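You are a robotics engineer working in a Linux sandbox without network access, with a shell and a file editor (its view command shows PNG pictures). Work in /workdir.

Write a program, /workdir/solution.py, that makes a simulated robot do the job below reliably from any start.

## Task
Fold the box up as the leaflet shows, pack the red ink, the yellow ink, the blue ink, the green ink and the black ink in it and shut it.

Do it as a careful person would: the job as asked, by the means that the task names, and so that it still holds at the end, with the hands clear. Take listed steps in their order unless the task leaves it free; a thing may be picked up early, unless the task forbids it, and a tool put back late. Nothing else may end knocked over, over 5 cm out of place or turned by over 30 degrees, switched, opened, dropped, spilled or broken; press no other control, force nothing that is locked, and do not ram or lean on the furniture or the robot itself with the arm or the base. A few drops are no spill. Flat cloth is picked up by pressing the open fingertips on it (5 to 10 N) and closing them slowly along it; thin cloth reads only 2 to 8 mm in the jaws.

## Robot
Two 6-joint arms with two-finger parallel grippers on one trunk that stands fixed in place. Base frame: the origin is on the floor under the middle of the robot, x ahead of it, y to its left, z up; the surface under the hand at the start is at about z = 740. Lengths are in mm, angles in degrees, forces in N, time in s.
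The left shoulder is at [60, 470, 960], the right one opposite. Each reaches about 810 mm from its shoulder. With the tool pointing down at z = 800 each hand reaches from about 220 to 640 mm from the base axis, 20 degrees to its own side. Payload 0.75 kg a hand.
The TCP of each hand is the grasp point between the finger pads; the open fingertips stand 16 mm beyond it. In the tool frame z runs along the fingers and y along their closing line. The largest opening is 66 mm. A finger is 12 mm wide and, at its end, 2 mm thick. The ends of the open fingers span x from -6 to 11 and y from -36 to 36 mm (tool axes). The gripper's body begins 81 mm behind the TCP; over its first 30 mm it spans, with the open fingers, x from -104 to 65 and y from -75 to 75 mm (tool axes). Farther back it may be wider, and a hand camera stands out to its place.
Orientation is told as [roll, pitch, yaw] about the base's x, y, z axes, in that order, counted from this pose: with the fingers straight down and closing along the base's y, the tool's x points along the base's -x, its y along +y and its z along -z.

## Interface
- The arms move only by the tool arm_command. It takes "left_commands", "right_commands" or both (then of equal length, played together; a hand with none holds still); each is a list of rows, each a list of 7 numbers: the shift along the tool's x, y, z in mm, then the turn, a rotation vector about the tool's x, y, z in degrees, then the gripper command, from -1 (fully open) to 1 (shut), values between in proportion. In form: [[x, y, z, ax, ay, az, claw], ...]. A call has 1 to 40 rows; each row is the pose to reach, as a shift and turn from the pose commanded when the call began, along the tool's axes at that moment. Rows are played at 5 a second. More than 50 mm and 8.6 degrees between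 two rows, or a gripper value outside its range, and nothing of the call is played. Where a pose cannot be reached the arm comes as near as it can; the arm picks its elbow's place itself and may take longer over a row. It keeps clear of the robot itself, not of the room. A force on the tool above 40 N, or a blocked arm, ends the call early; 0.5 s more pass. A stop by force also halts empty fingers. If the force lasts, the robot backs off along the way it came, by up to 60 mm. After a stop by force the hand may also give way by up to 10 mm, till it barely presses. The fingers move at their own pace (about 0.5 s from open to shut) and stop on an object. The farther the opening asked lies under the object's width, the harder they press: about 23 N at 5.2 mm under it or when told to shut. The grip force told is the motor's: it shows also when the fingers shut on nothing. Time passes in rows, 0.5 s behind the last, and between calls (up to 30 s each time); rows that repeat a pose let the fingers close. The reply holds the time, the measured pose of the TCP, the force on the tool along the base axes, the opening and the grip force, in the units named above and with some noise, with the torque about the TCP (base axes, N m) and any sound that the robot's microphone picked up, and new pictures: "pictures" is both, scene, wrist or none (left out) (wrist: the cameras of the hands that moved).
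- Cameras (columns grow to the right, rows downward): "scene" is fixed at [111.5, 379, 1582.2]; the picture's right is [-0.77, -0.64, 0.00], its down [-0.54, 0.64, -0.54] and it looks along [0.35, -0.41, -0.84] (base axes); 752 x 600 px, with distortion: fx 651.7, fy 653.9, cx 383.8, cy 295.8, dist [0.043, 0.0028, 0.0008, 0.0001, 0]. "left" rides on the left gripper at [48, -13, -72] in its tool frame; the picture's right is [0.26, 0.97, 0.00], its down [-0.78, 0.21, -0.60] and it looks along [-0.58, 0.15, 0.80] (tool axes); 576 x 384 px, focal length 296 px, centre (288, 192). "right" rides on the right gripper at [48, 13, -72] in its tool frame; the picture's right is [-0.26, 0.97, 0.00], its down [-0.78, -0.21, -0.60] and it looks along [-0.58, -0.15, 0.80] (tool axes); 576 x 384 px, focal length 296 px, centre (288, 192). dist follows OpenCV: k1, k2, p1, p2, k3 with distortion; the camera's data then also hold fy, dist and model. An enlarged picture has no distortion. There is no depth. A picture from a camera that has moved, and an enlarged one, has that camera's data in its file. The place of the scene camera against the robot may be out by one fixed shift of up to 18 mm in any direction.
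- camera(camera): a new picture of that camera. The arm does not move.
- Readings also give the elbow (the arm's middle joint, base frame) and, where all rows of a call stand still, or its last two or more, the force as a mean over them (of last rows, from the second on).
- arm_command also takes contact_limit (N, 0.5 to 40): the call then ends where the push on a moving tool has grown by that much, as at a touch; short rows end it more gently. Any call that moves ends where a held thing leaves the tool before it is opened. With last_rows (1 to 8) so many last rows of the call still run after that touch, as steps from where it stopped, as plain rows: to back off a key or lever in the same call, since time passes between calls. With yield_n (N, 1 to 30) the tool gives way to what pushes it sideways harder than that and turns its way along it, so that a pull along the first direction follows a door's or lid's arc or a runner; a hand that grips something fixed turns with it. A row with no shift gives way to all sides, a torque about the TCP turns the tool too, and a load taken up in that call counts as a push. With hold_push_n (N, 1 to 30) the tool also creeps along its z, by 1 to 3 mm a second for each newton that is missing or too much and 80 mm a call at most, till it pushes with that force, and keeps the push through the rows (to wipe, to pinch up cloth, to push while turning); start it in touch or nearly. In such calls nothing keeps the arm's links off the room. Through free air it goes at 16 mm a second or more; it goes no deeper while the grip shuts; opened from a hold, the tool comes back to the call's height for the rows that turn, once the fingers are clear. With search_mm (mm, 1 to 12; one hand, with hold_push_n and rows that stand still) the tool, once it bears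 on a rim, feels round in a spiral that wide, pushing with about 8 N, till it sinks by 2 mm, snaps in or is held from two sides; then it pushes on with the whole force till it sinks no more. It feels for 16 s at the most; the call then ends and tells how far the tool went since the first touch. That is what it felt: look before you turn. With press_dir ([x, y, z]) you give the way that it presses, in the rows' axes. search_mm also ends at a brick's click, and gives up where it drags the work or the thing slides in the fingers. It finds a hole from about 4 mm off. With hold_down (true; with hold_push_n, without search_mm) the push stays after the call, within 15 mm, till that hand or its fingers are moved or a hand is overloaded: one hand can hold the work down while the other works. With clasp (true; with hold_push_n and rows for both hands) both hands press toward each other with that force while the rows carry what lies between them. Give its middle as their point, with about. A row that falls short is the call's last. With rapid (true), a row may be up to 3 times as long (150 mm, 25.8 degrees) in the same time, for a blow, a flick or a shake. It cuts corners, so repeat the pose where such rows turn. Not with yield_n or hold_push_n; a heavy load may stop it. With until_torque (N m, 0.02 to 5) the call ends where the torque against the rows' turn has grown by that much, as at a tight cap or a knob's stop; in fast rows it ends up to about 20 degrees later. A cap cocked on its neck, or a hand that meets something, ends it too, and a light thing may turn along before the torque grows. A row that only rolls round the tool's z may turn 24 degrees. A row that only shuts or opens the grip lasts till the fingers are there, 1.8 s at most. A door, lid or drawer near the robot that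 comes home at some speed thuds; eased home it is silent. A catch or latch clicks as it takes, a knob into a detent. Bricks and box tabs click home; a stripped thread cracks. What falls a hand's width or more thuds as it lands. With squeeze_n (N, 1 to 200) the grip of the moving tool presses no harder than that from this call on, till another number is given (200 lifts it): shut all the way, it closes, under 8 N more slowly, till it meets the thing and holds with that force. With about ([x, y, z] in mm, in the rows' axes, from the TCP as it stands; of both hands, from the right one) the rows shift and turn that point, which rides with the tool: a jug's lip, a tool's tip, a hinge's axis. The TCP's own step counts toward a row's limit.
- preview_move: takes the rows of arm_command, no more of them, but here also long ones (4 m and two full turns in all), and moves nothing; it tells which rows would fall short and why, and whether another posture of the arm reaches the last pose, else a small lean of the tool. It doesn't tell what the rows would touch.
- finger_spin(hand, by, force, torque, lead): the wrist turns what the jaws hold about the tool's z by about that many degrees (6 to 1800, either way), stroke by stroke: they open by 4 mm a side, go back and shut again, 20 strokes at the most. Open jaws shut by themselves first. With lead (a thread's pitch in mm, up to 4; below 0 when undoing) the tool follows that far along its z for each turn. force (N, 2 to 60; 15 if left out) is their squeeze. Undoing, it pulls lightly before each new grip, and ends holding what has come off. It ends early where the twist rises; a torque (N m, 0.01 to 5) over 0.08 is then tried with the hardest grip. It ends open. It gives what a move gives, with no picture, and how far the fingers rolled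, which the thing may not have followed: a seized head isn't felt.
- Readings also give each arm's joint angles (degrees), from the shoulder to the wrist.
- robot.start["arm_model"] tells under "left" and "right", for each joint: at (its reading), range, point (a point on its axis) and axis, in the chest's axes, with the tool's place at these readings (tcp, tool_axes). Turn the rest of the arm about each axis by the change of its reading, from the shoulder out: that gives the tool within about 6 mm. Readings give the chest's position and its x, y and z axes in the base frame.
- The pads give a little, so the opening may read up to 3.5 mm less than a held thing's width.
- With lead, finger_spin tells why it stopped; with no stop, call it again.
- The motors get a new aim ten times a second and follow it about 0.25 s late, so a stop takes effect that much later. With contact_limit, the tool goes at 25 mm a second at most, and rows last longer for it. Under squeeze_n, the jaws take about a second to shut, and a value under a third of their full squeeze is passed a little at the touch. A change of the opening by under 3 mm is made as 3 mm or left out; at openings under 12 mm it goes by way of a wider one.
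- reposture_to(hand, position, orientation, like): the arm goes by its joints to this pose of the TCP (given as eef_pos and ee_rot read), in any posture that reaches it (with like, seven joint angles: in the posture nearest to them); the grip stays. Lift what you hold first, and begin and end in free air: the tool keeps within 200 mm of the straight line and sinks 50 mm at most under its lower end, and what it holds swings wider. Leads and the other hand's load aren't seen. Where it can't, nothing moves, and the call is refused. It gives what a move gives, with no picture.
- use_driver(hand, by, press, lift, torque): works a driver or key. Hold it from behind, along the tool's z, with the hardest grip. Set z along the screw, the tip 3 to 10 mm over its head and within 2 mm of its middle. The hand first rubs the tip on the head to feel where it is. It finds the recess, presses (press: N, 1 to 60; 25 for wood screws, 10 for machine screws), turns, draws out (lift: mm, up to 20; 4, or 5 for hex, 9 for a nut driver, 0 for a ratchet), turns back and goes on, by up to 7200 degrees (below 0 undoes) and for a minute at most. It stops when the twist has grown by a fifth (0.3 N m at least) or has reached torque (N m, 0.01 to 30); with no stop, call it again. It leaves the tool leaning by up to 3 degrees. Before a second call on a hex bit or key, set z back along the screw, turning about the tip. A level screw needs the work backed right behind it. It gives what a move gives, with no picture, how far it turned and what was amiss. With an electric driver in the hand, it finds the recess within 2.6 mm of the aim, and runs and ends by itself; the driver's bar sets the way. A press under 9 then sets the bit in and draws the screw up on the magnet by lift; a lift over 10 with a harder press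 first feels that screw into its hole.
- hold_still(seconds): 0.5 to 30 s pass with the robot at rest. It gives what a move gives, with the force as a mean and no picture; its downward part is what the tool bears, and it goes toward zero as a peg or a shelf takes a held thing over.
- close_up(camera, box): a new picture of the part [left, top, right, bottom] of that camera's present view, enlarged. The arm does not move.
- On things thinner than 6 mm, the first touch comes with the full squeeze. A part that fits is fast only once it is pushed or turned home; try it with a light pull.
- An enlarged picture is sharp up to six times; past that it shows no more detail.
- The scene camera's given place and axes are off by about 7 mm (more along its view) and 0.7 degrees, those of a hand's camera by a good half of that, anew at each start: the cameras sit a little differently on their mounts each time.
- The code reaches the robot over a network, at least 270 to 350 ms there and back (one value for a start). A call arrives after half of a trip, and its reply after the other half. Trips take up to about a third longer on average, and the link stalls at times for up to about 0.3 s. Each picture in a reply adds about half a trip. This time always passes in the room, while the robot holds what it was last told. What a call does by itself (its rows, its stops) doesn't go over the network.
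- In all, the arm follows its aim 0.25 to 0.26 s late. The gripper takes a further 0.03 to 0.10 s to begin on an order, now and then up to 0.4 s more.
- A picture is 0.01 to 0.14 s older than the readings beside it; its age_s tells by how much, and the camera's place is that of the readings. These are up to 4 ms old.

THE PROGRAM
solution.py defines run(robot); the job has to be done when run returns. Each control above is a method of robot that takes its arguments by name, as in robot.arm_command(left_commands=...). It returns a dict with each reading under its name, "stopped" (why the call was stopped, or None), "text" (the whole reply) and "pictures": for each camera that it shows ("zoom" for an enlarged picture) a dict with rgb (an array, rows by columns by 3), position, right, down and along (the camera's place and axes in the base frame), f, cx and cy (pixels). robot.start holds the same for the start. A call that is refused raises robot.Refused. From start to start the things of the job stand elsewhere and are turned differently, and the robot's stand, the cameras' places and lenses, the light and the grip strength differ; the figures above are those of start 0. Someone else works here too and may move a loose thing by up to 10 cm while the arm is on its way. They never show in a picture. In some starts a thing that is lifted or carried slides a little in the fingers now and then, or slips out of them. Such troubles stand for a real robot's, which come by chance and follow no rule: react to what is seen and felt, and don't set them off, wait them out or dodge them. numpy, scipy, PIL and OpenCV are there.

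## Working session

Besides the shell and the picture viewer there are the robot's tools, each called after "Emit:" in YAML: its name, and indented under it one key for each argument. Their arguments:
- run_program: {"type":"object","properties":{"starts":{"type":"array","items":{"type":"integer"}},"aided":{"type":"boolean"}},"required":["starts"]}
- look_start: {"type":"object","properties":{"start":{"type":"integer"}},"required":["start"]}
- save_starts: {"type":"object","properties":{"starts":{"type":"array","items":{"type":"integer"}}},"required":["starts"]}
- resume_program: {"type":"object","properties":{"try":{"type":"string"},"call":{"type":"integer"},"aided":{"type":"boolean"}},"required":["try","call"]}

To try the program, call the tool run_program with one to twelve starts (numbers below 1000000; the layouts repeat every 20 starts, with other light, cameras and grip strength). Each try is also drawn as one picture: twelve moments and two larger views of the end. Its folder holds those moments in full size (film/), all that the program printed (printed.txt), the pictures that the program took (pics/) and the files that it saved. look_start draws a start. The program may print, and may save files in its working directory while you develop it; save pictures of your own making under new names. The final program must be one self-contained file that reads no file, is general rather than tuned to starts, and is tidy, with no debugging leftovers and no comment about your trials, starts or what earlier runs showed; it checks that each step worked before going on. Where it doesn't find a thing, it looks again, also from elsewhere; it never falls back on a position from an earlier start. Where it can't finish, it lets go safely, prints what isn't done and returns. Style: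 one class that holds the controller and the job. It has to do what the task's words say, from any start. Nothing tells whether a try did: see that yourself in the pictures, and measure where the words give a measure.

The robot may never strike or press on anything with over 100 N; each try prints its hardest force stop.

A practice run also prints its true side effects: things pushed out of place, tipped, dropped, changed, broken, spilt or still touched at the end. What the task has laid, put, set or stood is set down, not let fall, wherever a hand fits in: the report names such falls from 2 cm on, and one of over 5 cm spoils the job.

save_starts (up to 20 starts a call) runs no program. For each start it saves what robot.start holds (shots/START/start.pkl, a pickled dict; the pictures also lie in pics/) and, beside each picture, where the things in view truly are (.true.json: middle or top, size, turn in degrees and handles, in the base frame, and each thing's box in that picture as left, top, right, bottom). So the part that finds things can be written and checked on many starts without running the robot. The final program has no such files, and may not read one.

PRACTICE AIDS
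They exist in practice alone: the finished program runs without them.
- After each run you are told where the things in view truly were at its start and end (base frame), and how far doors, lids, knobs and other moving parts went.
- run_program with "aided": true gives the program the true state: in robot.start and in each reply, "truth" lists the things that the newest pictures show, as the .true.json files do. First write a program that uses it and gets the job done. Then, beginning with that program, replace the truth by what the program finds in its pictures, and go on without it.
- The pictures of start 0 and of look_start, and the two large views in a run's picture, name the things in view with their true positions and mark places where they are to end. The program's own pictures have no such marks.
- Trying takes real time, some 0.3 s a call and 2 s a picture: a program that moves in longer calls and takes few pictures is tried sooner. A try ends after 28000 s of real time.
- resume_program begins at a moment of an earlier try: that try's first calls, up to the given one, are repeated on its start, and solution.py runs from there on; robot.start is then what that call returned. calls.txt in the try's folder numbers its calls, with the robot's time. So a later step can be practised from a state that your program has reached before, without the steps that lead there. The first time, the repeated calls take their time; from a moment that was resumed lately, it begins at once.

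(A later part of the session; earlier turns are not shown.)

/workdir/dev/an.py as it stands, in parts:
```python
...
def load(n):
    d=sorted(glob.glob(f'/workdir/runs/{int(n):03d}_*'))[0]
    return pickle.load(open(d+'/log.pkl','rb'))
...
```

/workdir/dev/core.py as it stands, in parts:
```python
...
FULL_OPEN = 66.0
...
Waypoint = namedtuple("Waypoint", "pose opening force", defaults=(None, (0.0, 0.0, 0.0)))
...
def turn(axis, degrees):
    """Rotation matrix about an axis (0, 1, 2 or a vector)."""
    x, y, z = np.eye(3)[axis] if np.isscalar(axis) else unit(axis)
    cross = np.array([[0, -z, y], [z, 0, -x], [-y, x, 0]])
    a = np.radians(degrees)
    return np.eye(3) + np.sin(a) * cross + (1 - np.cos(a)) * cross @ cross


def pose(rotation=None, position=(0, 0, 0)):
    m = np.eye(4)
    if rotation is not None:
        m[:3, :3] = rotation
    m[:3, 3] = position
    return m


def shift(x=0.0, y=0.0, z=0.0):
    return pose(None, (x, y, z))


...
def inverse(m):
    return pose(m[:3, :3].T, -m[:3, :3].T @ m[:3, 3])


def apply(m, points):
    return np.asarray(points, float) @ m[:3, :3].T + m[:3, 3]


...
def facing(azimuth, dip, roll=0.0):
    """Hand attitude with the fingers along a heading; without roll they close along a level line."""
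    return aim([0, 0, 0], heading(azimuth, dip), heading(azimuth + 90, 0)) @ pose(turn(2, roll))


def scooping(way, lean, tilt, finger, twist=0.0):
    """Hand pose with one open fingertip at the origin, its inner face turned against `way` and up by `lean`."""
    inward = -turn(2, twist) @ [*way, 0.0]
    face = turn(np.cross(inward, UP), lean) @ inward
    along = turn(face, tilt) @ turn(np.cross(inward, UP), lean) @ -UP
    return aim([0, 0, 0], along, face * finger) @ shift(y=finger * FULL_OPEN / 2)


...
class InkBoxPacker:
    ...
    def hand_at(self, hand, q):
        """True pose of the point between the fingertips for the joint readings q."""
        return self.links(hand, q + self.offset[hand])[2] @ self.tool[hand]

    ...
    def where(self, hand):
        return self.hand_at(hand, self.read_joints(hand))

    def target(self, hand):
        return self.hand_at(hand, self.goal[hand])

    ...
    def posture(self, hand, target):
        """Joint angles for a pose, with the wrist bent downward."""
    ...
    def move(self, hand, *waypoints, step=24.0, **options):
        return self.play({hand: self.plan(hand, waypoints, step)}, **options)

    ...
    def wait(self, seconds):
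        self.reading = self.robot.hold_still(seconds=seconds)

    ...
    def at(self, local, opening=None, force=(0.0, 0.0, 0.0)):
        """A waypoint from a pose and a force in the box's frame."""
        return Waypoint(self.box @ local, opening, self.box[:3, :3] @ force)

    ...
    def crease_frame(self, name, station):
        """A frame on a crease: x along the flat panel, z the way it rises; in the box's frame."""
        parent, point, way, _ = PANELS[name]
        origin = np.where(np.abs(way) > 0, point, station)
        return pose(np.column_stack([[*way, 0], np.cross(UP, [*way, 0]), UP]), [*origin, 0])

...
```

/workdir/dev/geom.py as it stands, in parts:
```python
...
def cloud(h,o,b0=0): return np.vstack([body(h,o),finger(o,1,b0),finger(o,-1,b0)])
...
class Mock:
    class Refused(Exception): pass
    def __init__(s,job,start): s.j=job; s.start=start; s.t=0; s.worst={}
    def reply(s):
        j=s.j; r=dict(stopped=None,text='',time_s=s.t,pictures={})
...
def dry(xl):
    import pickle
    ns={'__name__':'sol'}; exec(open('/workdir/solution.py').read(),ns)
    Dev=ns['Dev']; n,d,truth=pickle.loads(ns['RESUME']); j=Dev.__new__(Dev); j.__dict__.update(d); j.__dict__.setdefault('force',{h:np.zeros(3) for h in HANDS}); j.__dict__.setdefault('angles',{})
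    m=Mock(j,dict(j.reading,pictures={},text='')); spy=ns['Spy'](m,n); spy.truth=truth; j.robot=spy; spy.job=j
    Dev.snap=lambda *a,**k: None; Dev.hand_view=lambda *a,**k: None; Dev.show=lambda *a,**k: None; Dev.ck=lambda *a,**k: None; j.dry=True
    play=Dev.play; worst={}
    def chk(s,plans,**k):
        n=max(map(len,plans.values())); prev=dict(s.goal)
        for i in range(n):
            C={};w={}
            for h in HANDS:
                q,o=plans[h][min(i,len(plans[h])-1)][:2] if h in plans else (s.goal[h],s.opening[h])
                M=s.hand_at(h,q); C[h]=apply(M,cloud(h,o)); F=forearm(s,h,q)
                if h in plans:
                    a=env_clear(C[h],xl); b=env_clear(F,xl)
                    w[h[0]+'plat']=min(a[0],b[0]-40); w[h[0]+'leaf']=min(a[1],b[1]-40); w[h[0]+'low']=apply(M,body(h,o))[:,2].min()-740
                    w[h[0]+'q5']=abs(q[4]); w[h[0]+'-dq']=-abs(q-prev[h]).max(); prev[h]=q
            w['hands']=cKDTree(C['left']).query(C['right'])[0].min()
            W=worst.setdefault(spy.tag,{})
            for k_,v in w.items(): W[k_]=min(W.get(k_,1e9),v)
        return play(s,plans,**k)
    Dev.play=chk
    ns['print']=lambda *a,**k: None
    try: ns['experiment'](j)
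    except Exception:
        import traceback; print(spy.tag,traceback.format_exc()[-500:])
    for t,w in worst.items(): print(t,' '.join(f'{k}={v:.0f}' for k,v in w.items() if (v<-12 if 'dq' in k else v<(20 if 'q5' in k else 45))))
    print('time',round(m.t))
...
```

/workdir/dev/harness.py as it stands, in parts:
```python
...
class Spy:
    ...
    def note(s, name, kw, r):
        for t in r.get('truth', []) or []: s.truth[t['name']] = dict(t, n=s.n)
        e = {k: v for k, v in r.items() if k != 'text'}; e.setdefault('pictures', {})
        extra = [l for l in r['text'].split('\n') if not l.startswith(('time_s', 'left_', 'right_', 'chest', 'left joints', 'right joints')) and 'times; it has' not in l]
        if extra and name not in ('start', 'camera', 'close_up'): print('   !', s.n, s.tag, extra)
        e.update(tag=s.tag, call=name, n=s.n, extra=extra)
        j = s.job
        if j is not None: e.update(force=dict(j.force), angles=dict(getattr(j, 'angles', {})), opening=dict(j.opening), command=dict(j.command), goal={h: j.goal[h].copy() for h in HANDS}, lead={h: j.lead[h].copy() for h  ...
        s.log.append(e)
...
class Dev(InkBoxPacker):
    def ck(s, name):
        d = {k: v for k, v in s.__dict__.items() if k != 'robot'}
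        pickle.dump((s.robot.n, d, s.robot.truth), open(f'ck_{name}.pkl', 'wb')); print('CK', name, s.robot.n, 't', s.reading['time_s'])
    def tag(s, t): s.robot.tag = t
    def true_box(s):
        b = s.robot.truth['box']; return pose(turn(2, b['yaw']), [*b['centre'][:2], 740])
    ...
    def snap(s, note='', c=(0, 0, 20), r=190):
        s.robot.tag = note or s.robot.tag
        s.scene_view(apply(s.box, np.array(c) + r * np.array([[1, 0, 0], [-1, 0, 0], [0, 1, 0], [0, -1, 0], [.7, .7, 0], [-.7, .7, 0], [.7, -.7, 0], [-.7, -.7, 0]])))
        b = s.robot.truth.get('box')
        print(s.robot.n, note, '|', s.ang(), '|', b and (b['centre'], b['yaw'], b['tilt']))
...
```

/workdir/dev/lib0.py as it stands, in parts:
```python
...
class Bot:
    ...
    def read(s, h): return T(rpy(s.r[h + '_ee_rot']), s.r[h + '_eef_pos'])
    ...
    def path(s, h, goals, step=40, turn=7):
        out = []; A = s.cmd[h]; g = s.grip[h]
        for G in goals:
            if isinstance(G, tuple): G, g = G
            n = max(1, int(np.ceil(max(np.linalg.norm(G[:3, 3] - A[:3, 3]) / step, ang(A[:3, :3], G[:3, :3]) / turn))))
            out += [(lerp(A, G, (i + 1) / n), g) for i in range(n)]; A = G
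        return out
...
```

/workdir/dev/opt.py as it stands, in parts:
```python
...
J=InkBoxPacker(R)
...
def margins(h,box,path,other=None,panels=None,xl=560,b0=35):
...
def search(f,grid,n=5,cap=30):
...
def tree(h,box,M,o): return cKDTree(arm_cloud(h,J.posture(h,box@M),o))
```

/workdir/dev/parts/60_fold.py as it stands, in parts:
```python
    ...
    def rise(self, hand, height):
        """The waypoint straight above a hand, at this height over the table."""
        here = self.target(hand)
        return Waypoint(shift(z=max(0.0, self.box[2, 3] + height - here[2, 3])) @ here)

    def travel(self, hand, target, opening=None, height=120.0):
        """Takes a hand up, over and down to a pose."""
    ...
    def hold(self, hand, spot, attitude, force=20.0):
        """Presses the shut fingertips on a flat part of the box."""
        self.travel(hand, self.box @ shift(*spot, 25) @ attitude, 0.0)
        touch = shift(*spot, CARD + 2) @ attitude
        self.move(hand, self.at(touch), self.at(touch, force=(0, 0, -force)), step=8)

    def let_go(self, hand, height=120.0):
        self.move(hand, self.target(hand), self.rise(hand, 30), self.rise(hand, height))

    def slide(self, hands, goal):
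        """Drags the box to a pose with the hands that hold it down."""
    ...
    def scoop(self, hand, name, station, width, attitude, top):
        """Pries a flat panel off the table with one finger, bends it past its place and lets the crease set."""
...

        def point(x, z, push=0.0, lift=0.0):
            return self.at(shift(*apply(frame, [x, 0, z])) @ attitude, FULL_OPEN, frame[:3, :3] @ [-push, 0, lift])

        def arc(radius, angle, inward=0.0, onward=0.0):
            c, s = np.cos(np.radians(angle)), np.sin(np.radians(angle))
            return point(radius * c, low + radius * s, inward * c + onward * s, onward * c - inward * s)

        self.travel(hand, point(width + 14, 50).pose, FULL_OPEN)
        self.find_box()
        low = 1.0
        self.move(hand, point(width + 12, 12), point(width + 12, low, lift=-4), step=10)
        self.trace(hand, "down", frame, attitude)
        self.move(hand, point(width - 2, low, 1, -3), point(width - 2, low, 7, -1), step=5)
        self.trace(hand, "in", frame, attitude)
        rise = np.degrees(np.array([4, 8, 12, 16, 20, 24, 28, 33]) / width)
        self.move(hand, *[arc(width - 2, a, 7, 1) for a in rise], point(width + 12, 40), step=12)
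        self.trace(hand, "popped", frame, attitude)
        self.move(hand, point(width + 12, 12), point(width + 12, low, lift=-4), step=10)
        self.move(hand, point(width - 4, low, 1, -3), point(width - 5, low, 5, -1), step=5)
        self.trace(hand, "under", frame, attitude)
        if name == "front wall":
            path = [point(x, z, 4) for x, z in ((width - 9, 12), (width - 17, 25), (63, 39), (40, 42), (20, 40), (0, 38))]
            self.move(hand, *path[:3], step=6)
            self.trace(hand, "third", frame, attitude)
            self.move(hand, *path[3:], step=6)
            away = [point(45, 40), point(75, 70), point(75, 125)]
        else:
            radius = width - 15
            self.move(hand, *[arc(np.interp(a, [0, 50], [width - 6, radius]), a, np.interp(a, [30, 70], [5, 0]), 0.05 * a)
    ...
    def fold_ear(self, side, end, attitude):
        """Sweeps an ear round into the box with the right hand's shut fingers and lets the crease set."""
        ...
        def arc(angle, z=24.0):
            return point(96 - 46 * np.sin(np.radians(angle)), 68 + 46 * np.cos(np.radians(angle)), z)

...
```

```bash
cd /workdir/dev; sed -i "s/and 'times; it has' not in l\]/and 'times; it has' not in l and not l.startswith('stops so far')]/" harness.py; cat > x7.py <<'E'
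def experiment(s):
    hand, width = 'right', 48.3
    frame = s.crease_frame('near side', 52)
    H = s.target('left'); s.move('left', Waypoint(H, None, (-4, 0, -20)))
    for lean, tilt, twist, down, push in [(15, -4, 20, 3, 8), (8, 4, 20, 3, 8), (5, 0, 10, 3, 8), (15, 0, 10, 3, 8), (15, 4, 20, 3, 8), (0, 0, 10, 3, 8)]:
        attitude = scooping((1, 0), lean, tilt, -1, twist)
        def point(x, z, push=0.0, lift=0.0):
            return s.at(shift(*apply(frame, [x, 0, z])) @ attitude, FULL_OPEN, frame[:3, :3] @ [-push, 0, lift])
        def tr(n): s.trace(hand, n, frame, attitude)
        if not getattr(s, 'dry', False): s.box = s.fix @ s.true_box()
        print('---', lean, tilt, twist, down, push)
        s.move(hand, point(width + 8, 25), point(width + 8, 8), point(width + 8, 0, lift=-2), step=8); tr('down')
        low = (inverse(s.box) @ s.where(hand) @ inverse(attitude))[2, 3]
        s.move(hand, point(width + 8, low, 2, -down), point(width - 1, low, 4, -down), point(width - 1, low, push, -down), step=3); tr('in')
        s.move(hand, point(width - 1, low, push, 0), point(width - 1.2, low + 4, push, 1), step=2); tr('up5')
        s.move(hand, point(width - 2, low + 10, push, 1), step=2); tr('up11')
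        s.move(hand, point(width - 2, low + 10), point(width + 10, low + 10), step=5); tr('off')
        s.move(hand, point(width + 10, 25), point(width - 8, 25), point(width - 8, 5, lift=-3), point(width - 8, 25), step=8); tr('flat')
E
python3 build.py x7.py 15 83; python3 geom.py
```

```text
resume 015_start11 call 83
 llow=37 hands=10 rplat=10 rq5=17
time 78
```

Emit:
resume_program:
  try: "015_start11"
  call: 83
  aided: true

```text
start 11: the program ran to its end; ended at 268 s after 37 calls; force stops 0; side effects: inkbox is still touched; picture: runs/017_start11/film.png
truly, at the start (base frame, mm): box middle [357.0, -140.0, 741.0], turned -172.0 degrees; red ink middle [418.0, 112.0, 750.0], turned 122.0 degrees; box inside top [357.0, -141.0, 743.0], turned -172.0 degrees; yellow ink middle [327.0, 200.0, 750.0], turned 66.0 degrees; blue ink middle [513.0, 68.0, 750.0], turned 91.0 degrees; green ink middle [403.0, 196.0, 750.0], turned -58.0 degrees; box front wall middle [343.0, -45.0, 741.0], turned to -0.0 degrees (shut 90.0, open 0.0); box wall top middle [339.0, -18.0, 741.0], turned to -0.0 degrees (shut 90.0, open 0.0); box inner wall middle [335.0, 9.0, 741.0], turned to 0.0 degrees (shut 90.0, open 0.0); box right front ear middle [229.0, -59.0, 741.0], turned to -0.0 degrees (shut 90.0, open 0.0); box right side middle [242.0, -156.0, 741.0], turned to 0.0 degrees (shut 90.0, open 0.0); box left front ear middle [457.0, -27.0, 741.0], turned to -0.0 degrees (shut 90.0, open 0.0); box left side middle [471.0, -123.0, 741.0], turned to 0.0 degrees (shut 90.0, open 0.0); box back wall middle [370.0, -234.0, 741.0], turned to -0.0 degrees (shut 90.0, open 0.0); box right back ear middle [256.0, -250.0, 741.0], turned to 0.0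 degrees (shut 90.0, open 0.0); box left back ear middle [484.0, -218.0, 741.0], turned to 0.0 degrees (shut 90.0, open 0.0)
truly, at the end (base frame, mm): box middle [418.0, -144.0, 741.0], turned -178.0 degrees; box inside top [418.0, -146.0, 743.0], turned -178.0 degrees; green ink middle [403.0, 196.0, 750.0], turned -58.0 degrees; black ink middle [572.0, 154.0, 750.0], turned 37.0 degrees; box front wall middle [415.0, -49.0, 742.0], turned to 0.7 degrees (shut 90.0, open 0.0); box right side middle [302.0, -148.0, 741.0], turned to 0.0 degrees (shut 90.0, open 0.0); box wall top middle [415.0, -21.0, 742.0], turned to -0.1 degrees (shut 90.0, open 0.0); box right back ear middle [305.0, -243.0, 742.0], turned to 0.1 degrees (shut 90.0, open 0.0); box inner wall middle [414.0, 6.0, 742.0], turned to 0.0 degrees (shut 90.0, open 0.0); box right front ear middle [300.0, -50.0, 742.0], turned to 0.1 degrees (shut 90.0, open 0.0); box back wall middle [421.0, -240.0, 741.0], turned to 0.0 degrees (shut 90.0, open 0.0); box left front ear middle [514.0, -44.0, 764.0], turned to 0.0 degrees (shut 90.0, open 0.0); box left side middle [517.0, -142.0, 765.0], turned to 73.0 degrees (shut 90.0, open 0.0); box right lid wing middle [318.0, -336.0, 742.0], turned to 0.2 degrees (shut 90.0, open 0.0); box lid middle [423.0, -331.0, 742.0], turned to -0.0 degrees (shut 90.0, open 0.0); box left back ear middle [519.0, -237.0, 764.0], turned to 0.1 degrees (shut 90.0, open 0.0)
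truly, parts that move: box front wall turns from 90 (shut) to 0 (open) degrees: -0 at the start, -0 to 0.8 on the way, 0.7 at the end; box wall top turns from 90 (shut) to 0 (open) degrees: -0 at the start, -0.1 to -0 on the way, -0.1 at the end; box inner wall turns from 90 (shut) to 0 (open) degrees: 0 at the start, 0 to 0 on the way, 0 at the end; box right front ear turns from 90 (shut) to 0 (open) degrees: -0 at the start, -0 to 0.1 on the way, 0.1 at the end; box right side turns from 90 (shut) to 0 (open) degrees: 0 at the start, 0 to 10.2 on the way, 0 at the end; box left front ear turns from 90 (shut) to 0 (open) degrees: -0 at the start, -0 to -0 on the way, 0 at the end; box left side turns from 90 (shut) to 0 (open) degrees: 0 at the start, 0 to 73.1 on the way, 73 at the end; box back wall turns from 90 (shut) to 0 (open) degrees: -0 at the start, -0 to 0.1 on the way, 0 at the end
--- 15 -4 20 3 8
85 down [56  0  2] F [ 2  1 15] fw=1 ls=73 d(0 0 -0) 
86 in [49  0  2] F [11  7  4] fw=1 ls=73 d(-1 -0 -0) 
87 up5 [49  1  4] F [ 7  2 -8] fw=1 ls=73 rs=3 d(-2 -0 -0) 
88 up11 [43 -2 14] F [ 1  0 -6] fw=1 ls=73 d(-2 -0 -0) 
89 off [59 -1 12] F [-5 -6 -5] fw=1 ls=73 d(-2 -0 -0) 
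90 flat [42  1 24] F [ 0  1 -7] fw=1 ls=73 d(-2 -0 -0) 
--- 8 4 20 3 8
91 down [56  0  2] F [ 0 -1 14] fw=1 ls=73 d(0 0 -0) 
92 in [50 -3  1] F [11  3  7] fw=1 ls=73 d(0 0 1) 
93 up5 [50 -2  3] F [ 7  0 -9] fw=1 ls=73 rs=2 d(-1 -0 1) 
94 up11 [49 -1 10] F [ 7  1 -9] fw=1 ls=73 rs=10 d(-1 -1 1) 
95 off [58 -2 12] F [-5 -5 -5] fw=1 ls=73 d(-1 -1 1) 
96 flat [42 -2 24] F [ 0  0 -6] fw=1 ls=73 d(-1 -1 1) 
--- 5 0 10 3 8
97 down [56  0  1] F [ 0  1 17] fw=1 ls=73 d(0 0 -0) 
98 in [48 -1  1] F [12  6  3] fw=1 ls=73 d(0 0 -0) 
99 up5 [48 -1  5] F [ 5 -2 -8] fw=1 ls=73 rs=4 d(0 0 0) 
100 up11 [48 -1  9] F [ 7 -1 -9] fw=1 ls=73 rs=10 d(-1 0 0) 
101 off [58 -1 11] F [-5 -6 -5] fw=1 ls=73 d(-1 0 0) 
102 flat [41  0 25] F [ 1  1 -7] fw=1 ls=73 d(-1 0 0) 
--- 15 0 10 3 8
103 down [56  0  1] F [ 2  3 12] fw=1 ls=73 d(0 0 -0) 
104 in [48 -1  2] F [13  8  2] fw=1 ls=73 d(0 0 -0) 
105 up5 [49 -3  4] F [ 7  1 -8] fw=1 ls=73 rs=3 d(-1 -0 1) 
106 up11 [48 -2  9] F [  7   1 -10] fw=1 ls=73 rs=10 d(-1 -0 1) 
107 off [59 -3 12] F [-5 -6 -4] fw=1 ls=73 d(-1 -0 1) 
108 flat [42 -2 25] F [-1  0 -7] fw=1 ls=73 d(-1 -0 1) 
--- 15 4 20 3 8
109 down [55  0  2] F [ 3  1 20] fw=1 ls=73 d(0 0 -0) 
110 in [49  1  2] F [12  7  3] fw=1 ls=73 d(0 0 -0) 
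111 up5 [49  2  5] F [ 9  3 -7] fw=1 ls=73 rs=3 d(-1 -1 -0) 
112 up11 [50  0 10] F [  8   2 -10] fw=1 ls=73 rs=9 d(-1 -1 1) 
113 off [59 -2 12] F [-6 -5 -5] fw=1 ls=73 d(-1 -1 1) 
114 flat [41 -1 25] F [ 0  0 -7] fw=1 ls=73 d(-1 -1 1) 
--- 0 0 10 3 8
115 down [56 -1  3] F [ 4  2 15] fw=1 ls=73 d(0 0 -0) 
116 in [41  0  5] F [4 3 2] fw=1 ls=73 d(0 0 -0) 
117 up5 [37 -3 11] F [-1 -2 -6] fw=1 ls=73 d(0 0 -0) 
118 up11 [37 -2 17] F [-1 -1 -6] fw=1 ls=73 d(0 0 -0) 
119 off [57  0 14] F [-7 -6 -5] fw=1 ls=73 d(0 0 -0) 
120 flat [40  0 25] F [-2 -2 -6] fw=1 ls=73 d(0 0 -0) 
CK end 120 t 268.3
```

```bash
cd /workdir/dev; python3 - <<'E'
s=open('parts/60_fold.py').read()
a=s.index("        self.travel(hand, point(width + 14, 50).pose, FULL_OPEN)")
b=s.index('        if name == "front wall":')
s=s[:a]+'''        self.travel(hand, point(width + 12, 50).pose, FULL_OPEN)
        self.find_box()
        self.move(hand, point(width + 8, 8), point(width + 8, 0, lift=-2), step=9)
        low = (inverse(self.box) @ self.where(hand) @ inverse(attitude))[2, 3]
        self.trace(hand, "down", frame, attitude)
        self.move(hand, point(width + 8, low, 2, -3), point(width - 1, low, 4, -3), point(width - 1, low, 8, -3), step=3)
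        self.trace(hand, "in", frame, attitude)
        self.move(hand, *[arc(width - 1, a, 8, 0.08 * a) for a in np.linspace(0, 14, 7)], step=6)
        self.trace(hand, "half", frame, attitude)
        self.move(hand, *[arc(width - 1, a, 8, 0.08 * a) for a in np.linspace(16, 28, 6)], step=6)
        self.trace(hand, "pried", frame, attitude)
        self.wait(2.0)
        self.trace(hand, "held", frame, attitude)
        self.move(hand, arc(width, 28), arc(width + 10, 22), point(width + 8, 8), point(width + 8, low + 1), step=9)
        self.trace(hand, "popped", frame, attitude)
        self.move(hand, point(width - 4, low + 1, 1), point(width - 5, low + 1, 4), step=5)
        self.trace(hand, "under", frame, attitude)
'''+s[b:]
open('parts/60_fold.py','w').write(s)
E
cat > x7.py <<'E'
def B(x, y, yaw=180): return pose(turn(2, yaw), [x, y, 740])
def experiment(s):
    H = s.target('left'); s.move('left', Waypoint(H, None, (-4, 0, -20)))
    s.tag('near'); s.scoop('right', 'near side', 52, 48.3, scooping((1, 0), 12, 3, -1, 15), 134)
    s.move('right', s.rise('right', 120)); s.find_box()
    s.move('left', Waypoint(H, None, (0, 0, -20)))
    s.tag('slide2'); s.slide(['left'], B(365, -140)); s.trace('left', 'slid'); s.find_box()
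    s.ck('sides')
    s.tag('hold'); s.let_go('left'); s.hold('left', (0, -150), facing(80, 60, 0))
    for side, end, att in ((-1, -1, facing(270, 65, 180)), (1, -1, facing(225, 80, -135)), (-1, 1, facing(180, 80, 0)), (1, 1, facing(315, 65, 45))):
        s.tag(f'ear{side}{end}'); s.fold_ear(side, end, att); s.move('right', s.rise('right', 130)); s.find_box()
    s.ck('ears')
E
python3 build.py x7.py 15 77; python3 geom.py
```

```text
resume 015_start11 call 77
 llow=37
near rplat=0 rq5=18 hands=15 llow=37
slide2 llow=37
hold llow=37
ear-1-1 hands=18
ear1-1 rplat=18 hands=0
ear-11 hands=23
ear11 rplat=36
time 159
```

```bash
cd /workdir/dev; python3 - <<'E'
s=open('geom.py').read()
s=s.replace("for k_,v in w.items(): W[k_]=min(W.get(k_,1e9),v)","for k_,v in w.items():\n                if v<W.get(k_,1e9): W[k_]=v; hh='left' if k_[0]=='l' else 'right' if k_[0]=='r' else list(plans)[0]; at[spy.tag,k_]=apply(inverse(s.box),s.hand_at(hh,prev[hh])[:3,3]).round().astype(int).tolist()")
s=s.replace("worst={}\n    def chk","worst={}; at={}\n    def chk")
s=s.replace("f'{k}={v:.0f}' for k,v in w.items() if (v<-12","f'{k}={v:.0f}'+(str(at[t,k]) if v<20 else '') for k,v in w.items() if (v<-12")
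open('geom.py','w').write(s)
E
python3 geom.py
cat > o2.py <<'E'
from opt import *
Y=(-170,-120)
Ang={'near side':80,'far side':80}
for hold in ((80,60,0),(90,50,0),(100,50,90),(80,50,90),(80,50,-90),(60,55,0)):
  for hx in (0,-30):
    print(hold,hx)
    try: T={y0:tree('left',B(365,y0),shift(hx,-150,3)@facing(*hold),0) for y0 in Y}
    except OutOfReach: print('  no'); continue
    print('  ',margins('left',B(365,-120),[(shift(hx,-150,z)@facing(*hold),0) for z in (120,60,3)]))
    def f(az,dip,roll):
        for y0 in T: yield margins('right',B(365,y0),[(shift(x,-y,z)@facing(az,dip,roll),0) for x,y,z in((126,112,90),(126,112,24),(96,114,24),(50,68,24),(73,28,24))],T[y0])
    search(f,[(225,270,315),(65,80),(-135,-90,-45,0,45,90,180)],2)
E
python3 o2.py | sed 's/np.float64//g; s/\(\.[0-9]\)[0-9]*/\1/g'
```

```text
 llow=37
near rplat=0[121, 44, 57] rq5=18[117, 44, 7] hands=15[-24, 5, 128] llow=37
slide2 llow=37
hold llow=37
ear-1-1 hands=18[-60, -87, 107]
ear1-1 rplat=18[126, -112, 24] hands=0[31, -109, 106]
ear-11 hands=23
ear11 rplat=36
time 159
(80, 60, 0) 0
   {'reach': 99, 'q5': (41.7), 'roll': (83.3), 'plat': 99, 'leaf': 99, 'hand': 99, 'box': 99, 'low': (40.7)}
   (225, 80, -135) q5=31 plat=18 hand=10
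   (315, 65, -135) roll=39 plat=35 hand=7
(80, 60, 0) -30
   {'reach': (90.9), 'q5': (47.5), 'roll': (84.9), 'plat': 99, 'leaf': 99, 'hand': 99, 'box': 99, 'low': (40.7)}
   (270, 80, -90) q5=36 roll=33 plat=27 hand=25
   (225, 80, -135) q5=31 plat=18 hand=40
(90, 50, 0) 0
   {'reach': 99, 'q5': (30.1), 'roll': (60.0), 'plat': 99, 'leaf': 99, 'hand': 99, 'box': 99, 'low': (23.2)}
   (225, 80, -135) q5=31 plat=18 hand=18
   (315, 80, -135) roll=22 plat=30 hand=17
(90, 50, 0) -30
   {'reach': 99, 'q5': (34.2), 'roll': (65.4), 'plat': 99, 'leaf': 99, 'hand': 99, 'box': 99, 'low': (23.2)}
   (315, 65, -135) roll=39 plat=35 hand=39
   (270, 80, -90) q5=36 roll=33 plat=27 hand=34
(100, 50, 90) 0
  no
(100, 50, 90) -30
  no
(80, 50, 90) 0
   None
   (270, 80, -90) q5=36 roll=33 plat=27 hand=30
   (315, 80, -45) roll=30 plat=37 hand=22
(80, 50, 90) -30
  no
(80, 50, -90) 0
   {'reach': 99, 'q5': (42.7), 'roll': 99, 'plat': 99, 'leaf': (97.1), 'hand': 99, 'box': 99, 'low': (26.0)}
   (270, 80, -90) q5=36 roll=33 plat=27 hand=31
   (315, 80, -45) roll=30 plat=37 hand=22
(80, 50, -90) -30
   {'reach': (87.7), 'q5': (47.4), 'roll': 99, 'plat': 99, 'leaf': (69.9), 'hand': 99, 'box': 99, 'low': (26.0)}
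   (315, 65, -135) roll=39 plat=35
   (315, 80, -45) roll=30 plat=37 hand=35
(60, 55, 0) 0
   {'reach': (80.8), 'q5': (65.6), 'roll': (63.9), 'plat': 99, 'leaf': 99, 'hand': 99, 'box': 99, 'low': (32.0)}
   (270, 80, 180) q5=36 roll=17 plat=20 hand=13
   (225, 80, -135) q5=31 plat=18 hand=12
(60, 55, 0) -30
   {'reach': (66.1), 'q5': (71.9), 'roll': (65.9), 'plat': 99, 'leaf': (88.0), 'hand': 99, 'box': 99, 'low': (32.0)}
   (315, 65, -135) roll=39 plat=35 hand=31
   (270, 80, -90) q5=36 roll=33 plat=27 hand=27
```

```bash
cd /workdir/dev; cat > o2.py <<'E'
from opt import *
for att in ((12,3,-1,15),(15,-4,-1,20),(8,3,-1,15),(8,0,-1,0)):
  for z in (120,50,1):
    M=B(425,-140)@shift(152,52,z)@scooping((1,0),*att); C=apply(M,cloud('right',66))
    d=np.linalg.norm(np.maximum(np.c_[C[:,0]-182,C[:,2]-835,800-C[:,2]],0),axis=1); i=d.argmin(); print(att,z,d[i].round(),C[i],cloud('right',66)[i],J.posture('right',M))
E
python3 o2.py; python3 - <<'E'
import pickle,sys
sys.path.insert(0,'/workdir/dev')
L=pickle.load(open('/workdir/runs/015_start11/log.pkl','rb'))
for e in L:
    if e['n'] in (76,77,78): print(e['n'],e['box'][:3,3],e['tag'])
E
```

```text
(12, 3, -1, 15) 120 87.0 [ 256. -185.  881.] [-12.  43. -23.] [ 53.   6. 120.  -7.  43. -48.]
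(12, 3, -1, 15) 50 50.0 [ 209. -190.  877.] [-24.  75. -97.] [ 53.  15. 123. -10.  30. -45.]
(12, 3, -1, 15) 1 25.0 [ 207. -191.  837.] [ -24.   75. -106.] [ 53.  23. 124. -13.  22. -41.]
(15, -4, -1, 20) 120 83.0 [ 249. -183.  884.] [-15.  45. -30.] [ 57.   7. 118. -17.  46. -41.]
(15, -4, -1, 20) 50 41.0 [ 201. -185.  871.] [-24.  75. -97.] [ 57.  16. 122. -22.  34. -35.]
(15, -4, -1, 20) 1 15.0 [ 196. -186.  840.] [ -24.   75. -116.] [ 57.  24. 123. -29.  26. -27.]
(8, 3, -1, 15) 120 88.0 [ 260. -186.  876.] [-10.  41. -16.] [ 51.   8. 117.  -3.  47. -52.]
(8, 3, -1, 15) 50 56.0 [ 234. -178.  856.] [-27.  57. -68.] [ 51.  17. 121.  -4.  34. -51.]
(8, 3, -1, 15) 1 32.0 [ 214. -189.  842.] [ -24.   75. -106.] [ 51.  25. 121.  -5.  26. -50.]
(8, 0, -1, 0) 120 90.0 [ 263. -182.  875.] [-10.  41. -16.] [ 52.   9. 115.  -8.  51. -33.]
(8, 0, -1, 0) 50 58.0 [ 218. -168.  880.] [-24.  75. -97.] [ 52.  18. 119. -10.  39. -30.]
(8, 0, -1, 0) 1 35.0 [ 217. -168.  840.] [ -24.   75. -106.] [ 52.  25. 120. -13.  31. -27.]
76 [ 360.10483824 -142.39302612  740.03347375] far
77 [ 354.11831049 -144.43299805  740.03347375] slide
78 [ 416.23410151 -142.14465641  740.        ] near
```

```bash
cd /workdir/dev; cat > o2.py <<'E'
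from opt import *
Y=(-170,-120)
for hold in ((85,54,0),(80,50,-90)):
  for side,hx in ((-1,-10),(-1,25),(1,-10),(1,-25)):
    print(hold,side,hx)
    T={y0:tree('left',B(370,y0),shift(hx,-150,3)@facing(*hold),0) for y0 in Y}
    def f(az,dip,roll):
        for y0 in T: yield margins('right',B(370,y0),[(shift(side*x,-y,z)@facing(az,dip,roll),0) for x,y,z in((126,112,90),(126,112,24),(96,114,24),(50,68,24),(73,28,24))],T[y0])
    search(f,[(225,250,270,290,315),(60,70,80),(-180,-135,-90,-45,0,45,90,135)],3)
E
python3 o2.py
```

```text
(85, 54, 0) -1 -10
   (270, 60, -180) q5=41 leaf=31
   (270, 70, -180) reach=27 roll=43 leaf=35 hand=30
   (270, 60, 0) reach=44 q5=41 leaf=31 hand=21
(85, 54, 0) -1 25
   (270, 60, 45) reach=43 q5=41 leaf=33 hand=43
   (270, 60, -180) q5=41 leaf=31
   (250, 70, 135) reach=45 q5=35 hand=35
(85, 54, 0) 1 -10
   (315, 70, -135) roll=33 plat=35 hand=21
   (225, 80, -135) q5=32 plat=19 hand=24
   (315, 60, -135) plat=40 hand=15
(85, 54, 0) 1 -25
   (315, 60, -135) plat=40 hand=28
   (315, 70, -135) roll=33 plat=35 hand=25
   (270, 80, -90) q5=37 roll=33 plat=31 hand=25
(80, 50, -90) -1 -10
   (270, 60, 0) reach=44 q5=41 leaf=31 hand=40
   (270, 60, -180) q5=41 leaf=31
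   (270, 60, 45) reach=43 q5=41 leaf=33 hand=33
(80, 50, -90) -1 25
   (270, 60, 45) reach=43 q5=41 leaf=33
   (270, 60, 0) reach=44 q5=41 leaf=31
   (270, 60, -180) q5=41 leaf=31
(80, 50, -90) 1 -10
   (315, 70, 135) plat=32 hand=32
   (315, 70, -135) roll=33 plat=35 hand=32
   (270, 80, -90) q5=37 roll=33 plat=31 hand=35
(80, 50, -90) 1 -25
   (315, 60, -135) plat=40 hand=37
   (315, 60, 135) plat=41 hand=34
   (315, 70, -135) roll=33 plat=35
```

```bash
cd /workdir/dev; sed -i "s/s.hold('left', (0, -150), facing(80, 60, 0))/s.hold('left', (-15, -150), facing(80, 50, -90))/; s/facing(270, 65, 180)/facing(270, 60, 180)/; s/facing(225, 80, -135)/facing(315, 65, -135)/" x7.py; python3 build.py x7.py 15 83; python3 geom.py
```

```text
resume 015_start11 call 83
 llow=37
near rplat=20 hands=26 llow=37
slide2 llow=37 lq5=18[59, -55, 5]
hold llow=31 lq5=18[8, -53, 5] hands=10[-1, -79, 113]
ear-1-1 
ear1-1 rplat=35 hands=22
ear-11 
ear11 rplat=36
time 146
```

```bash
cd /workdir/dev; sed -i "s/s.tag('hold'); s.let_go/s.tag('hold'); s.swing('right', s.box @ shift(40, 140, 150) @ facing(270, 65, 0)); s.let_go/" x7.py; python3 build.py x7.py 15 83; python3 geom.py
```

```text
resume 015_start11 call 83
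 llow=37
near rplat=20 hands=26 llow=37
slide2 llow=37 lq5=18[59, -55, 5]
hold llow=31 lq5=18[8, -53, 5]
ear-1-1 
ear1-1 rplat=35 hands=22
ear-11 
ear11 rplat=36
time 147
```

Emit:
resume_program:
  try: "015_start11"
  call: 83
  aided: true

```text
start 11: the program ran to its end; ended at 358 s after 74 calls; force stops 0; side effects: inkbox inner is still touched; picture: runs/018_start11/film.png
truly, at the start (base frame, mm): box middle [357.0, -140.0, 741.0], turned -172.0 degrees; red ink middle [418.0, 112.0, 750.0], turned 122.0 degrees; box inside top [357.0, -141.0, 743.0], turned -172.0 degrees; yellow ink middle [327.0, 200.0, 750.0], turned 66.0 degrees; blue ink middle [513.0, 68.0, 750.0], turned 91.0 degrees; green ink middle [403.0, 196.0, 750.0], turned -58.0 degrees; box front wall middle [343.0, -45.0, 741.0], turned to -0.0 degrees (shut 90.0, open 0.0); box wall top middle [339.0, -18.0, 741.0], turned to -0.0 degrees (shut 90.0, open 0.0); box inner wall middle [335.0, 9.0, 741.0], turned to 0.0 degrees (shut 90.0, open 0.0); box right front ear middle [229.0, -59.0, 741.0], turned to -0.0 degrees (shut 90.0, open 0.0); box right side middle [242.0, -156.0, 741.0], turned to 0.0 degrees (shut 90.0, open 0.0); box left front ear middle [457.0, -27.0, 741.0], turned to -0.0 degrees (shut 90.0, open 0.0); box left side middle [471.0, -123.0, 741.0], turned to 0.0 degrees (shut 90.0, open 0.0); box back wall middle [370.0, -234.0, 741.0], turned to -0.0 degrees (shut 90.0, open 0.0); box right back ear middle [256.0, -250.0, 741.0], turned to 0.0 degrees (shut 90.0, open 0.0); box left back ear middle [484.0, -218.0, 741.0], turned to 0.0 degrees (shut 90.0, open 0.0)
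truly, at the end (base frame, mm): box middle [352.0, -138.0, 742.0], turned 178.0 degrees; red ink middle [418.0, 112.0, 750.0], turned 122.0 degrees; box inside top [352.0, -140.0, 743.0], turned 178.0 degrees; yellow ink middle [327.0, 200.0, 750.0], turned 66.0 degrees; black ink middle [572.0, 154.0, 750.0], turned 37.0 degrees; box inner wall middle [358.0, 12.0, 741.0], turned to 0.5 degrees (shut 90.0, open 0.0); box wall top middle [357.0, -15.0, 741.0], turned to -0.4 degrees (shut 90.0, open 0.0); box front wall middle [356.0, -42.0, 742.0], turned to -0.0 degrees (shut 90.0, open 0.0); box left front ear middle [453.0, -45.0, 765.0], turned to -1.3 degrees (shut 90.0, open 0.0); box right front ear middle [241.0, -36.0, 742.0], turned to 1.2 degrees (shut 90.0, open 0.0); box back wall middle [348.0, -234.0, 742.0], turned to -0.1 degrees (shut 90.0, open 0.0); box right back ear middle [233.0, -228.0, 742.0], turned to 0.9 degrees (shut 90.0, open 0.0); box lid middle [344.0, -324.0, 742.0], turned to 0.0 degrees (shut 90.0, open 0.0); box right lid wing middle [239.0, -323.0, 742.0], turned to 0.3 degrees (shut 90.0, open 0.0); box left side middle [448.0, -142.0, 765.0], turned to 78.7 degrees (shut 90.0, open 0.0); box right side middle [236.0, -133.0, 742.0], turned to 0.3 degrees (shut 90.0, open 0.0)
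truly, parts that move: box front wall turns from 90 (shut) to 0 (open) degrees: -0 at the start, -0.6 to 0.8 on the way, -0 at the end; box wall top turns from 90 (shut) to 0 (open) degrees: -0 at the start, -0.4 to -0 on the way, -0.4 at the end; box inner wall turns from 90 (shut) to 0 (open) degrees: 0 at the start, 0 to 0.6 on the way, 0.5 at the end; box right front ear turns from 90 (shut) to 0 (open) degrees: -0 at the start, -0 to 1.3 on the way, 1.2 at the end; box right side turns from 90 (shut) to 0 (open) degrees: 0 at the start, 0 to 10.3 on the way, 0.3 at the end; box left front ear turns from 90 (shut) to 0 (open) degrees: -0 at the start, -1.4 to 1.5 on the way, -1.3 at the end; box left side turns from 90 (shut) to 0 (open) degrees: 0 at the start, 0 to 118.8 on the way, 78.7 at the end; box back wall turns from 90 (shut) to 0 (open) degrees: -0 at the start, -0.1 to 0.1 on the way, -0.1 at the end
92 down [56  0  2] F [ 2 -1 14] fw=1 ls=73 d(0 0 -0) 
93 in [49  0  2] F [15  5 10] fw=1 ls=73 d(0 0 -0) 
94 half [48  1 10] F [  7   1 -10] fw=1 ls=73 rs=10 d(-1 -0 -0) 
95 pried [38  0 25] F [ 1  1 -7] fw=1 ls=73 d(-2 -0 -0) 
96 held [37 -1 26] F [ 0  0 -6] fw=1 ls=73 d(-2 -0 -0) 
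97 popped [58 -1  3] F [-1 -1  4] fw=1 ls=73 d(-2 -0 -0) 
98 under [49 -1  3] F [10  4  4] fw=1 ls=73 d(-2 -0 -0) 
99 top [-15  -1  23] F [6 5 3] fw=1 ls=73 d(-6 -1 3) 
100 set [-18  -2  23] F [2 2 4] fw=1 ls=73 d(-6 -1 3) 
101 away [38 -5 70] F [-1  1 -6] fw=1 ls=73 d(-6 -1 3) 
108 slid [ 18 -55   4] F [-1  1 10] ls=73 d(-7 0 4) 
CK sides 112 t 239.2
120 ear [-83 -33  26] F [8 4 4] lbe=-1 lfe=-1 ls=119 d(10 1 -2) 
122 away [-65 -97  88] F [ 1  0 -4] fw=-1 iw=1 lbe=-1 lfe=2 ls=78 rbe=1 rfe=1 d(10 1 -2) 
130 ear [ 71 -29  24] F [-7 -4 -5] fw=-1 iw=1 lbe=-1 lfe=2 ls=78 rbe=1 rfe=1 d(0 0 -0) 
132 away [ 57 -94  88] F [ 1  0 -6] fw=-1 iw=1 lbe=-1 lfe=1 ls=78 rbe=1 rfe=1 d(0 0 -0) 
140 ear [-88  25  26] F [5 7 2] iw=0 lfe=-1 ls=118 rbe=1? rfe=1 d(11 -2 -4) 
142 away [-75  92  88] F [ 1  1 -5] iw=0 lbe=2 lfe=-1 ls=79 rbe=1? rfe=1 d(11 -2 -4) 
150 ear [71 28 23] F [-3 -2  0] iw=0 lbe=2? lfe=-1 ls=79 rbe=1 rfe=1 d(0 0 -0) 
152 away [58 94 89] F [ 1  0 -6] iw=0 lbe=2 lfe=-1 ls=79? rbe=1 rfe=1 d(0 0 -0) 
CK ears 157 t 356.3
CK end 157 t 356.3
```

```bash
cd /workdir/dev; cat x5.py; ../pr 14 | cut -c1-200 | tail -30; python3 - <<'E'
import pickle
L=pickle.load(open('/workdir/runs/018_start11/log.pkl','rb'))
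for e in L:
    if 91<=e['n']<=101:
        for t in e.get('truth') or []:
            if t['name']=='box': print(e['n'],t['centre'],t['tilt'],e['left_force'])
E
```

```text
def experiment(s):
    s.box = s.true_box() @ shift(-1.5, -1.5, 0)
    P = lambda x, y, z: s.box @ aim([x, y, z], heading(235, 65), heading(145, 0))
    if (P(0,0,0)[:3, 0] @ UP) > 0: P = lambda x, y, z: s.box @ aim([x, y, z], heading(235, 65), heading(-35, 0))
    def sh(n):
        W = inverse(s.box) @ s.where('right'); print(n, W[:3, 3], (s.box[:3, :3].T @ s.reading['right_force']), s.angles())
    s.tag('ear')
    s.move('right', s.target('right') @ shift(z=-0.1), shift(z=50) @ s.target('right'))
    s.swing('right', P(-110, 118, 90), 0)
    def arc(b, r=46, z=26):
        b = np.radians(b); return P(-93.5 + r * np.sin(b), 68 + r * np.cos(b), z)
    s.move('right', arc(-25), step=12); sh('down'); s.hand_view('right')
    s.move('right', *[arc(b) for b in range(-10, 81, 10)], step=10); sh(80)
    def cyc(top, t):
        s.move('right', *[arc(b) for b in range(70, top + 1, 10)], step=10); sh(top)
        if t: s.reading = s.robot.hold_still(seconds=t)
        s.move('right', *[arc(b) for b in range(top - 20, 29, -20)], step=14); sh('back%d' % t)
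    cyc(120, 0); cyc(120, 5); cyc(120, 10); cyc(120, 30); cyc(160, 0)
    s.snap('released')
down [-118.9  111.4   33.4] [3.7 4.  9.5] lbe=-5 lfe=-1? ls=74
80 [-56.5  76.7  35.8] [3.  2.7 1.3] fw=1 lbe=85 lfe=-1 ls=92 rfe=1
120 [-53.4  45.5  26.4] [6.8 4.8 2.2] fw=1 lbe=124 lfe=-1 ls=77 rfe=1
back0 [-64.4 102.9  27. ] [6.6 2.2 2.3] fw=1 lbe=63 lfe=-1? ls=77? rfe=1
120 [-53.4  45.7  25.6] [7.2 4.1 2.6] fw=1 lbe=123 lfe=-1 ls=74 rfe=1
back5 [-64.6 102.4  28. ] [7.2 1.4 2.2] fw=1 lbe=72 lfe=-1? ls=74? rfe=1
120 [-53.3  46.1  25.5] [7.2 4.  2.5] fw=1 lbe=123 lfe=-1 ls=74 rfe=1
back10 [-64.5 102.7  28.1] [6.1 1.7 3.4] fw=1 lbe=74 lfe=-1? ls=74? rfe=1
120 [-53.7  46.3  26.1] [7.4 4.7 3.3] fw=1 lbe=122 lfe=-1 ls=72 rfe=1
back30 [-64.  102.1  27.8] [7.4 2.1 2.4] fw=1 lbe=74 lfe=-1? ls=72? rfe=1
160 [-76.7  25.4  25.9] [7.5 3.7 3.3] fw=1 lbe=158 lfe=-1 ls=72 rfe=1
back0 [-64.3 102.4  27.7] [6.7 1.3 3.2] fw=1 lbe=83 lfe=-1? ls=72? rfe=1
95 released | fw=1 lbe=83 lfe=-1? ls=72? rfe=1 | ([352.0, -141.0, 741.0], -174.0, 0)
CK end 95 t 287.4Traceback (most recent call last):
  File "<stdin>", line 6, in <module>
KeyError: 'left_force'
```

View /workdir/runs/018_start11/film.png

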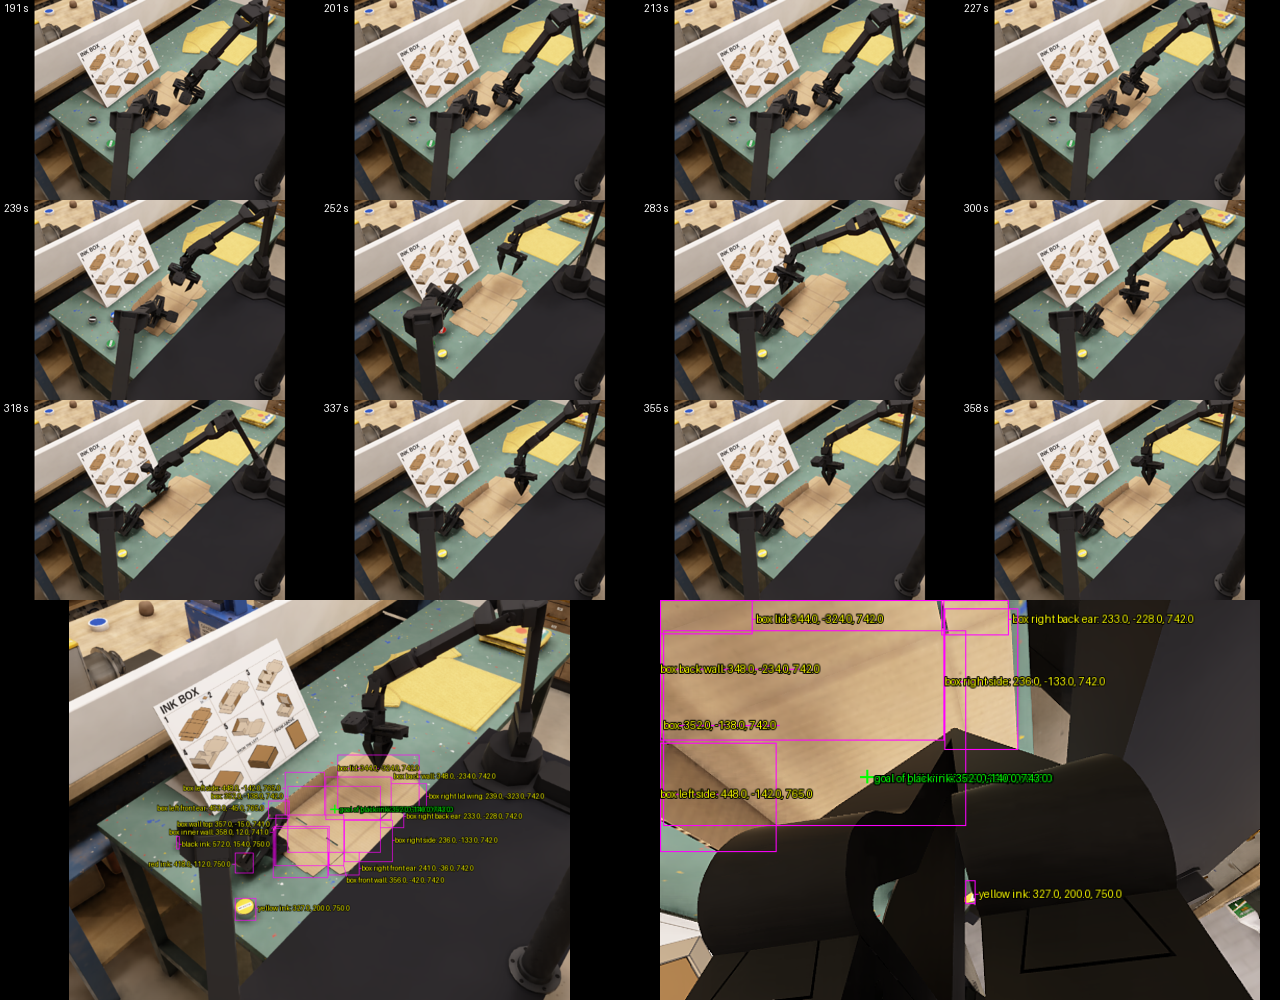

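```bash
cd /workdir/dev; python3 - <<'E'
import pickle
L=pickle.load(open('/workdir/runs/018_start11/log.pkl','rb'))
for e in L:
    if 91<=e['n']<=101 or 113<=e['n']<=122:
        for t in e.get('truth') or []:
            if t['name']=='box': print(e['n'],e['tag'],e['call'],t['centre'],t['tilt'],e.get('left_force'))
E
cat > x8.py <<'E'
def experiment(s):
    side, end, attitude = -1, -1, facing(270, 60, 180)
    def point(x, y, z=24.0): return s.at(shift(side * x, end * y, z) @ attitude, 0.0)
    def arc(angle, z=24.0): return point(96 - 46 * np.sin(np.radians(angle)), 68 + 46 * np.cos(np.radians(angle)), z)
    s.move('right', point(126, 112), step=12); s.trace('right', 'down'); s.snap('down', (-90, -60, 20), 90)
    for a in (0, 15, 30, 45, 60, 75, 90):
        s.move('right', arc(a), step=12); s.trace('right', str(a))
        if a in (15, 45): s.snap('a', (-90, -60, 20), 90); s.robot.camera(camera='left')
E
python3 build.py x8.py 18 119
```

```text
91 near close_up [412.0, -146.0, 741.0] 0 None
92 near arm_command [412.0, -146.0, 741.0] 0 [1.8, -0.7, 24.2]
93 near arm_command [412.0, -146.0, 741.0] 0 [2.5, -0.9, 23.5]
94 near arm_command [413.0, -146.0, 741.0] 0 [-4.5, 5.2, 23.7]
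95 near arm_command [414.0, -146.0, 741.0] 0 [-3.9, 6.3, 24.3]
96 near hold_still [414.0, -146.0, 741.0] 0 [-3.3, 5.5, 26.0]
97 near arm_command [414.0, -146.0, 741.0] 0 [-2.7, 5.5, 26.3]
98 near arm_command [414.0, -146.0, 741.0] 0 [-1.4, 4.2, 24.9]
99 near arm_command [418.0, -145.0, 741.0] 0 [-1.0, 4.6, 25.1]
100 near hold_still [418.0, -145.0, 741.0] 0 [0.2, 3.7, 24.7]
101 near arm_command [418.0, -145.0, 741.0] 0 [0.2, 2.9, 25.4]
113 hold arm_command [373.0, -138.0, 741.0] 0 [1.5, 0.3, 8.8]
114 hold arm_command [373.0, -138.0, 742.0] 0 [0.1, -0.5, -4.7]
115 hold arm_command [373.0, -138.0, 742.0] 0 [7.7, -8.5, -4.6]
116 hold arm_command [373.0, -138.0, 742.0] 0 [-6.2, 5.4, 4.5]
117 hold arm_command [373.0, -138.0, 742.0] 0 [4.4, -3.2, 21.1]
118 ear-1-1 arm_command [373.0, -138.0, 742.0] 0 [4.1, -5.1, 21.3]
119 ear-1-1 arm_command [373.0, -138.0, 742.0] 0 [3.7, -4.3, 22.0]
120 ear-1-1 arm_command [363.0, -140.0, 741.0] 0 [-2.2, -1.9, 20.7]
121 ear-1-1 hold_still [363.0, -140.0, 742.0] 0 [-1.3, -1.7, 22.0]
122 ear-1-1 arm_command [363.0, -140.0, 742.0] 0 [-0.8, -1.2, 22.2]
resume 018_start11 call 119
```

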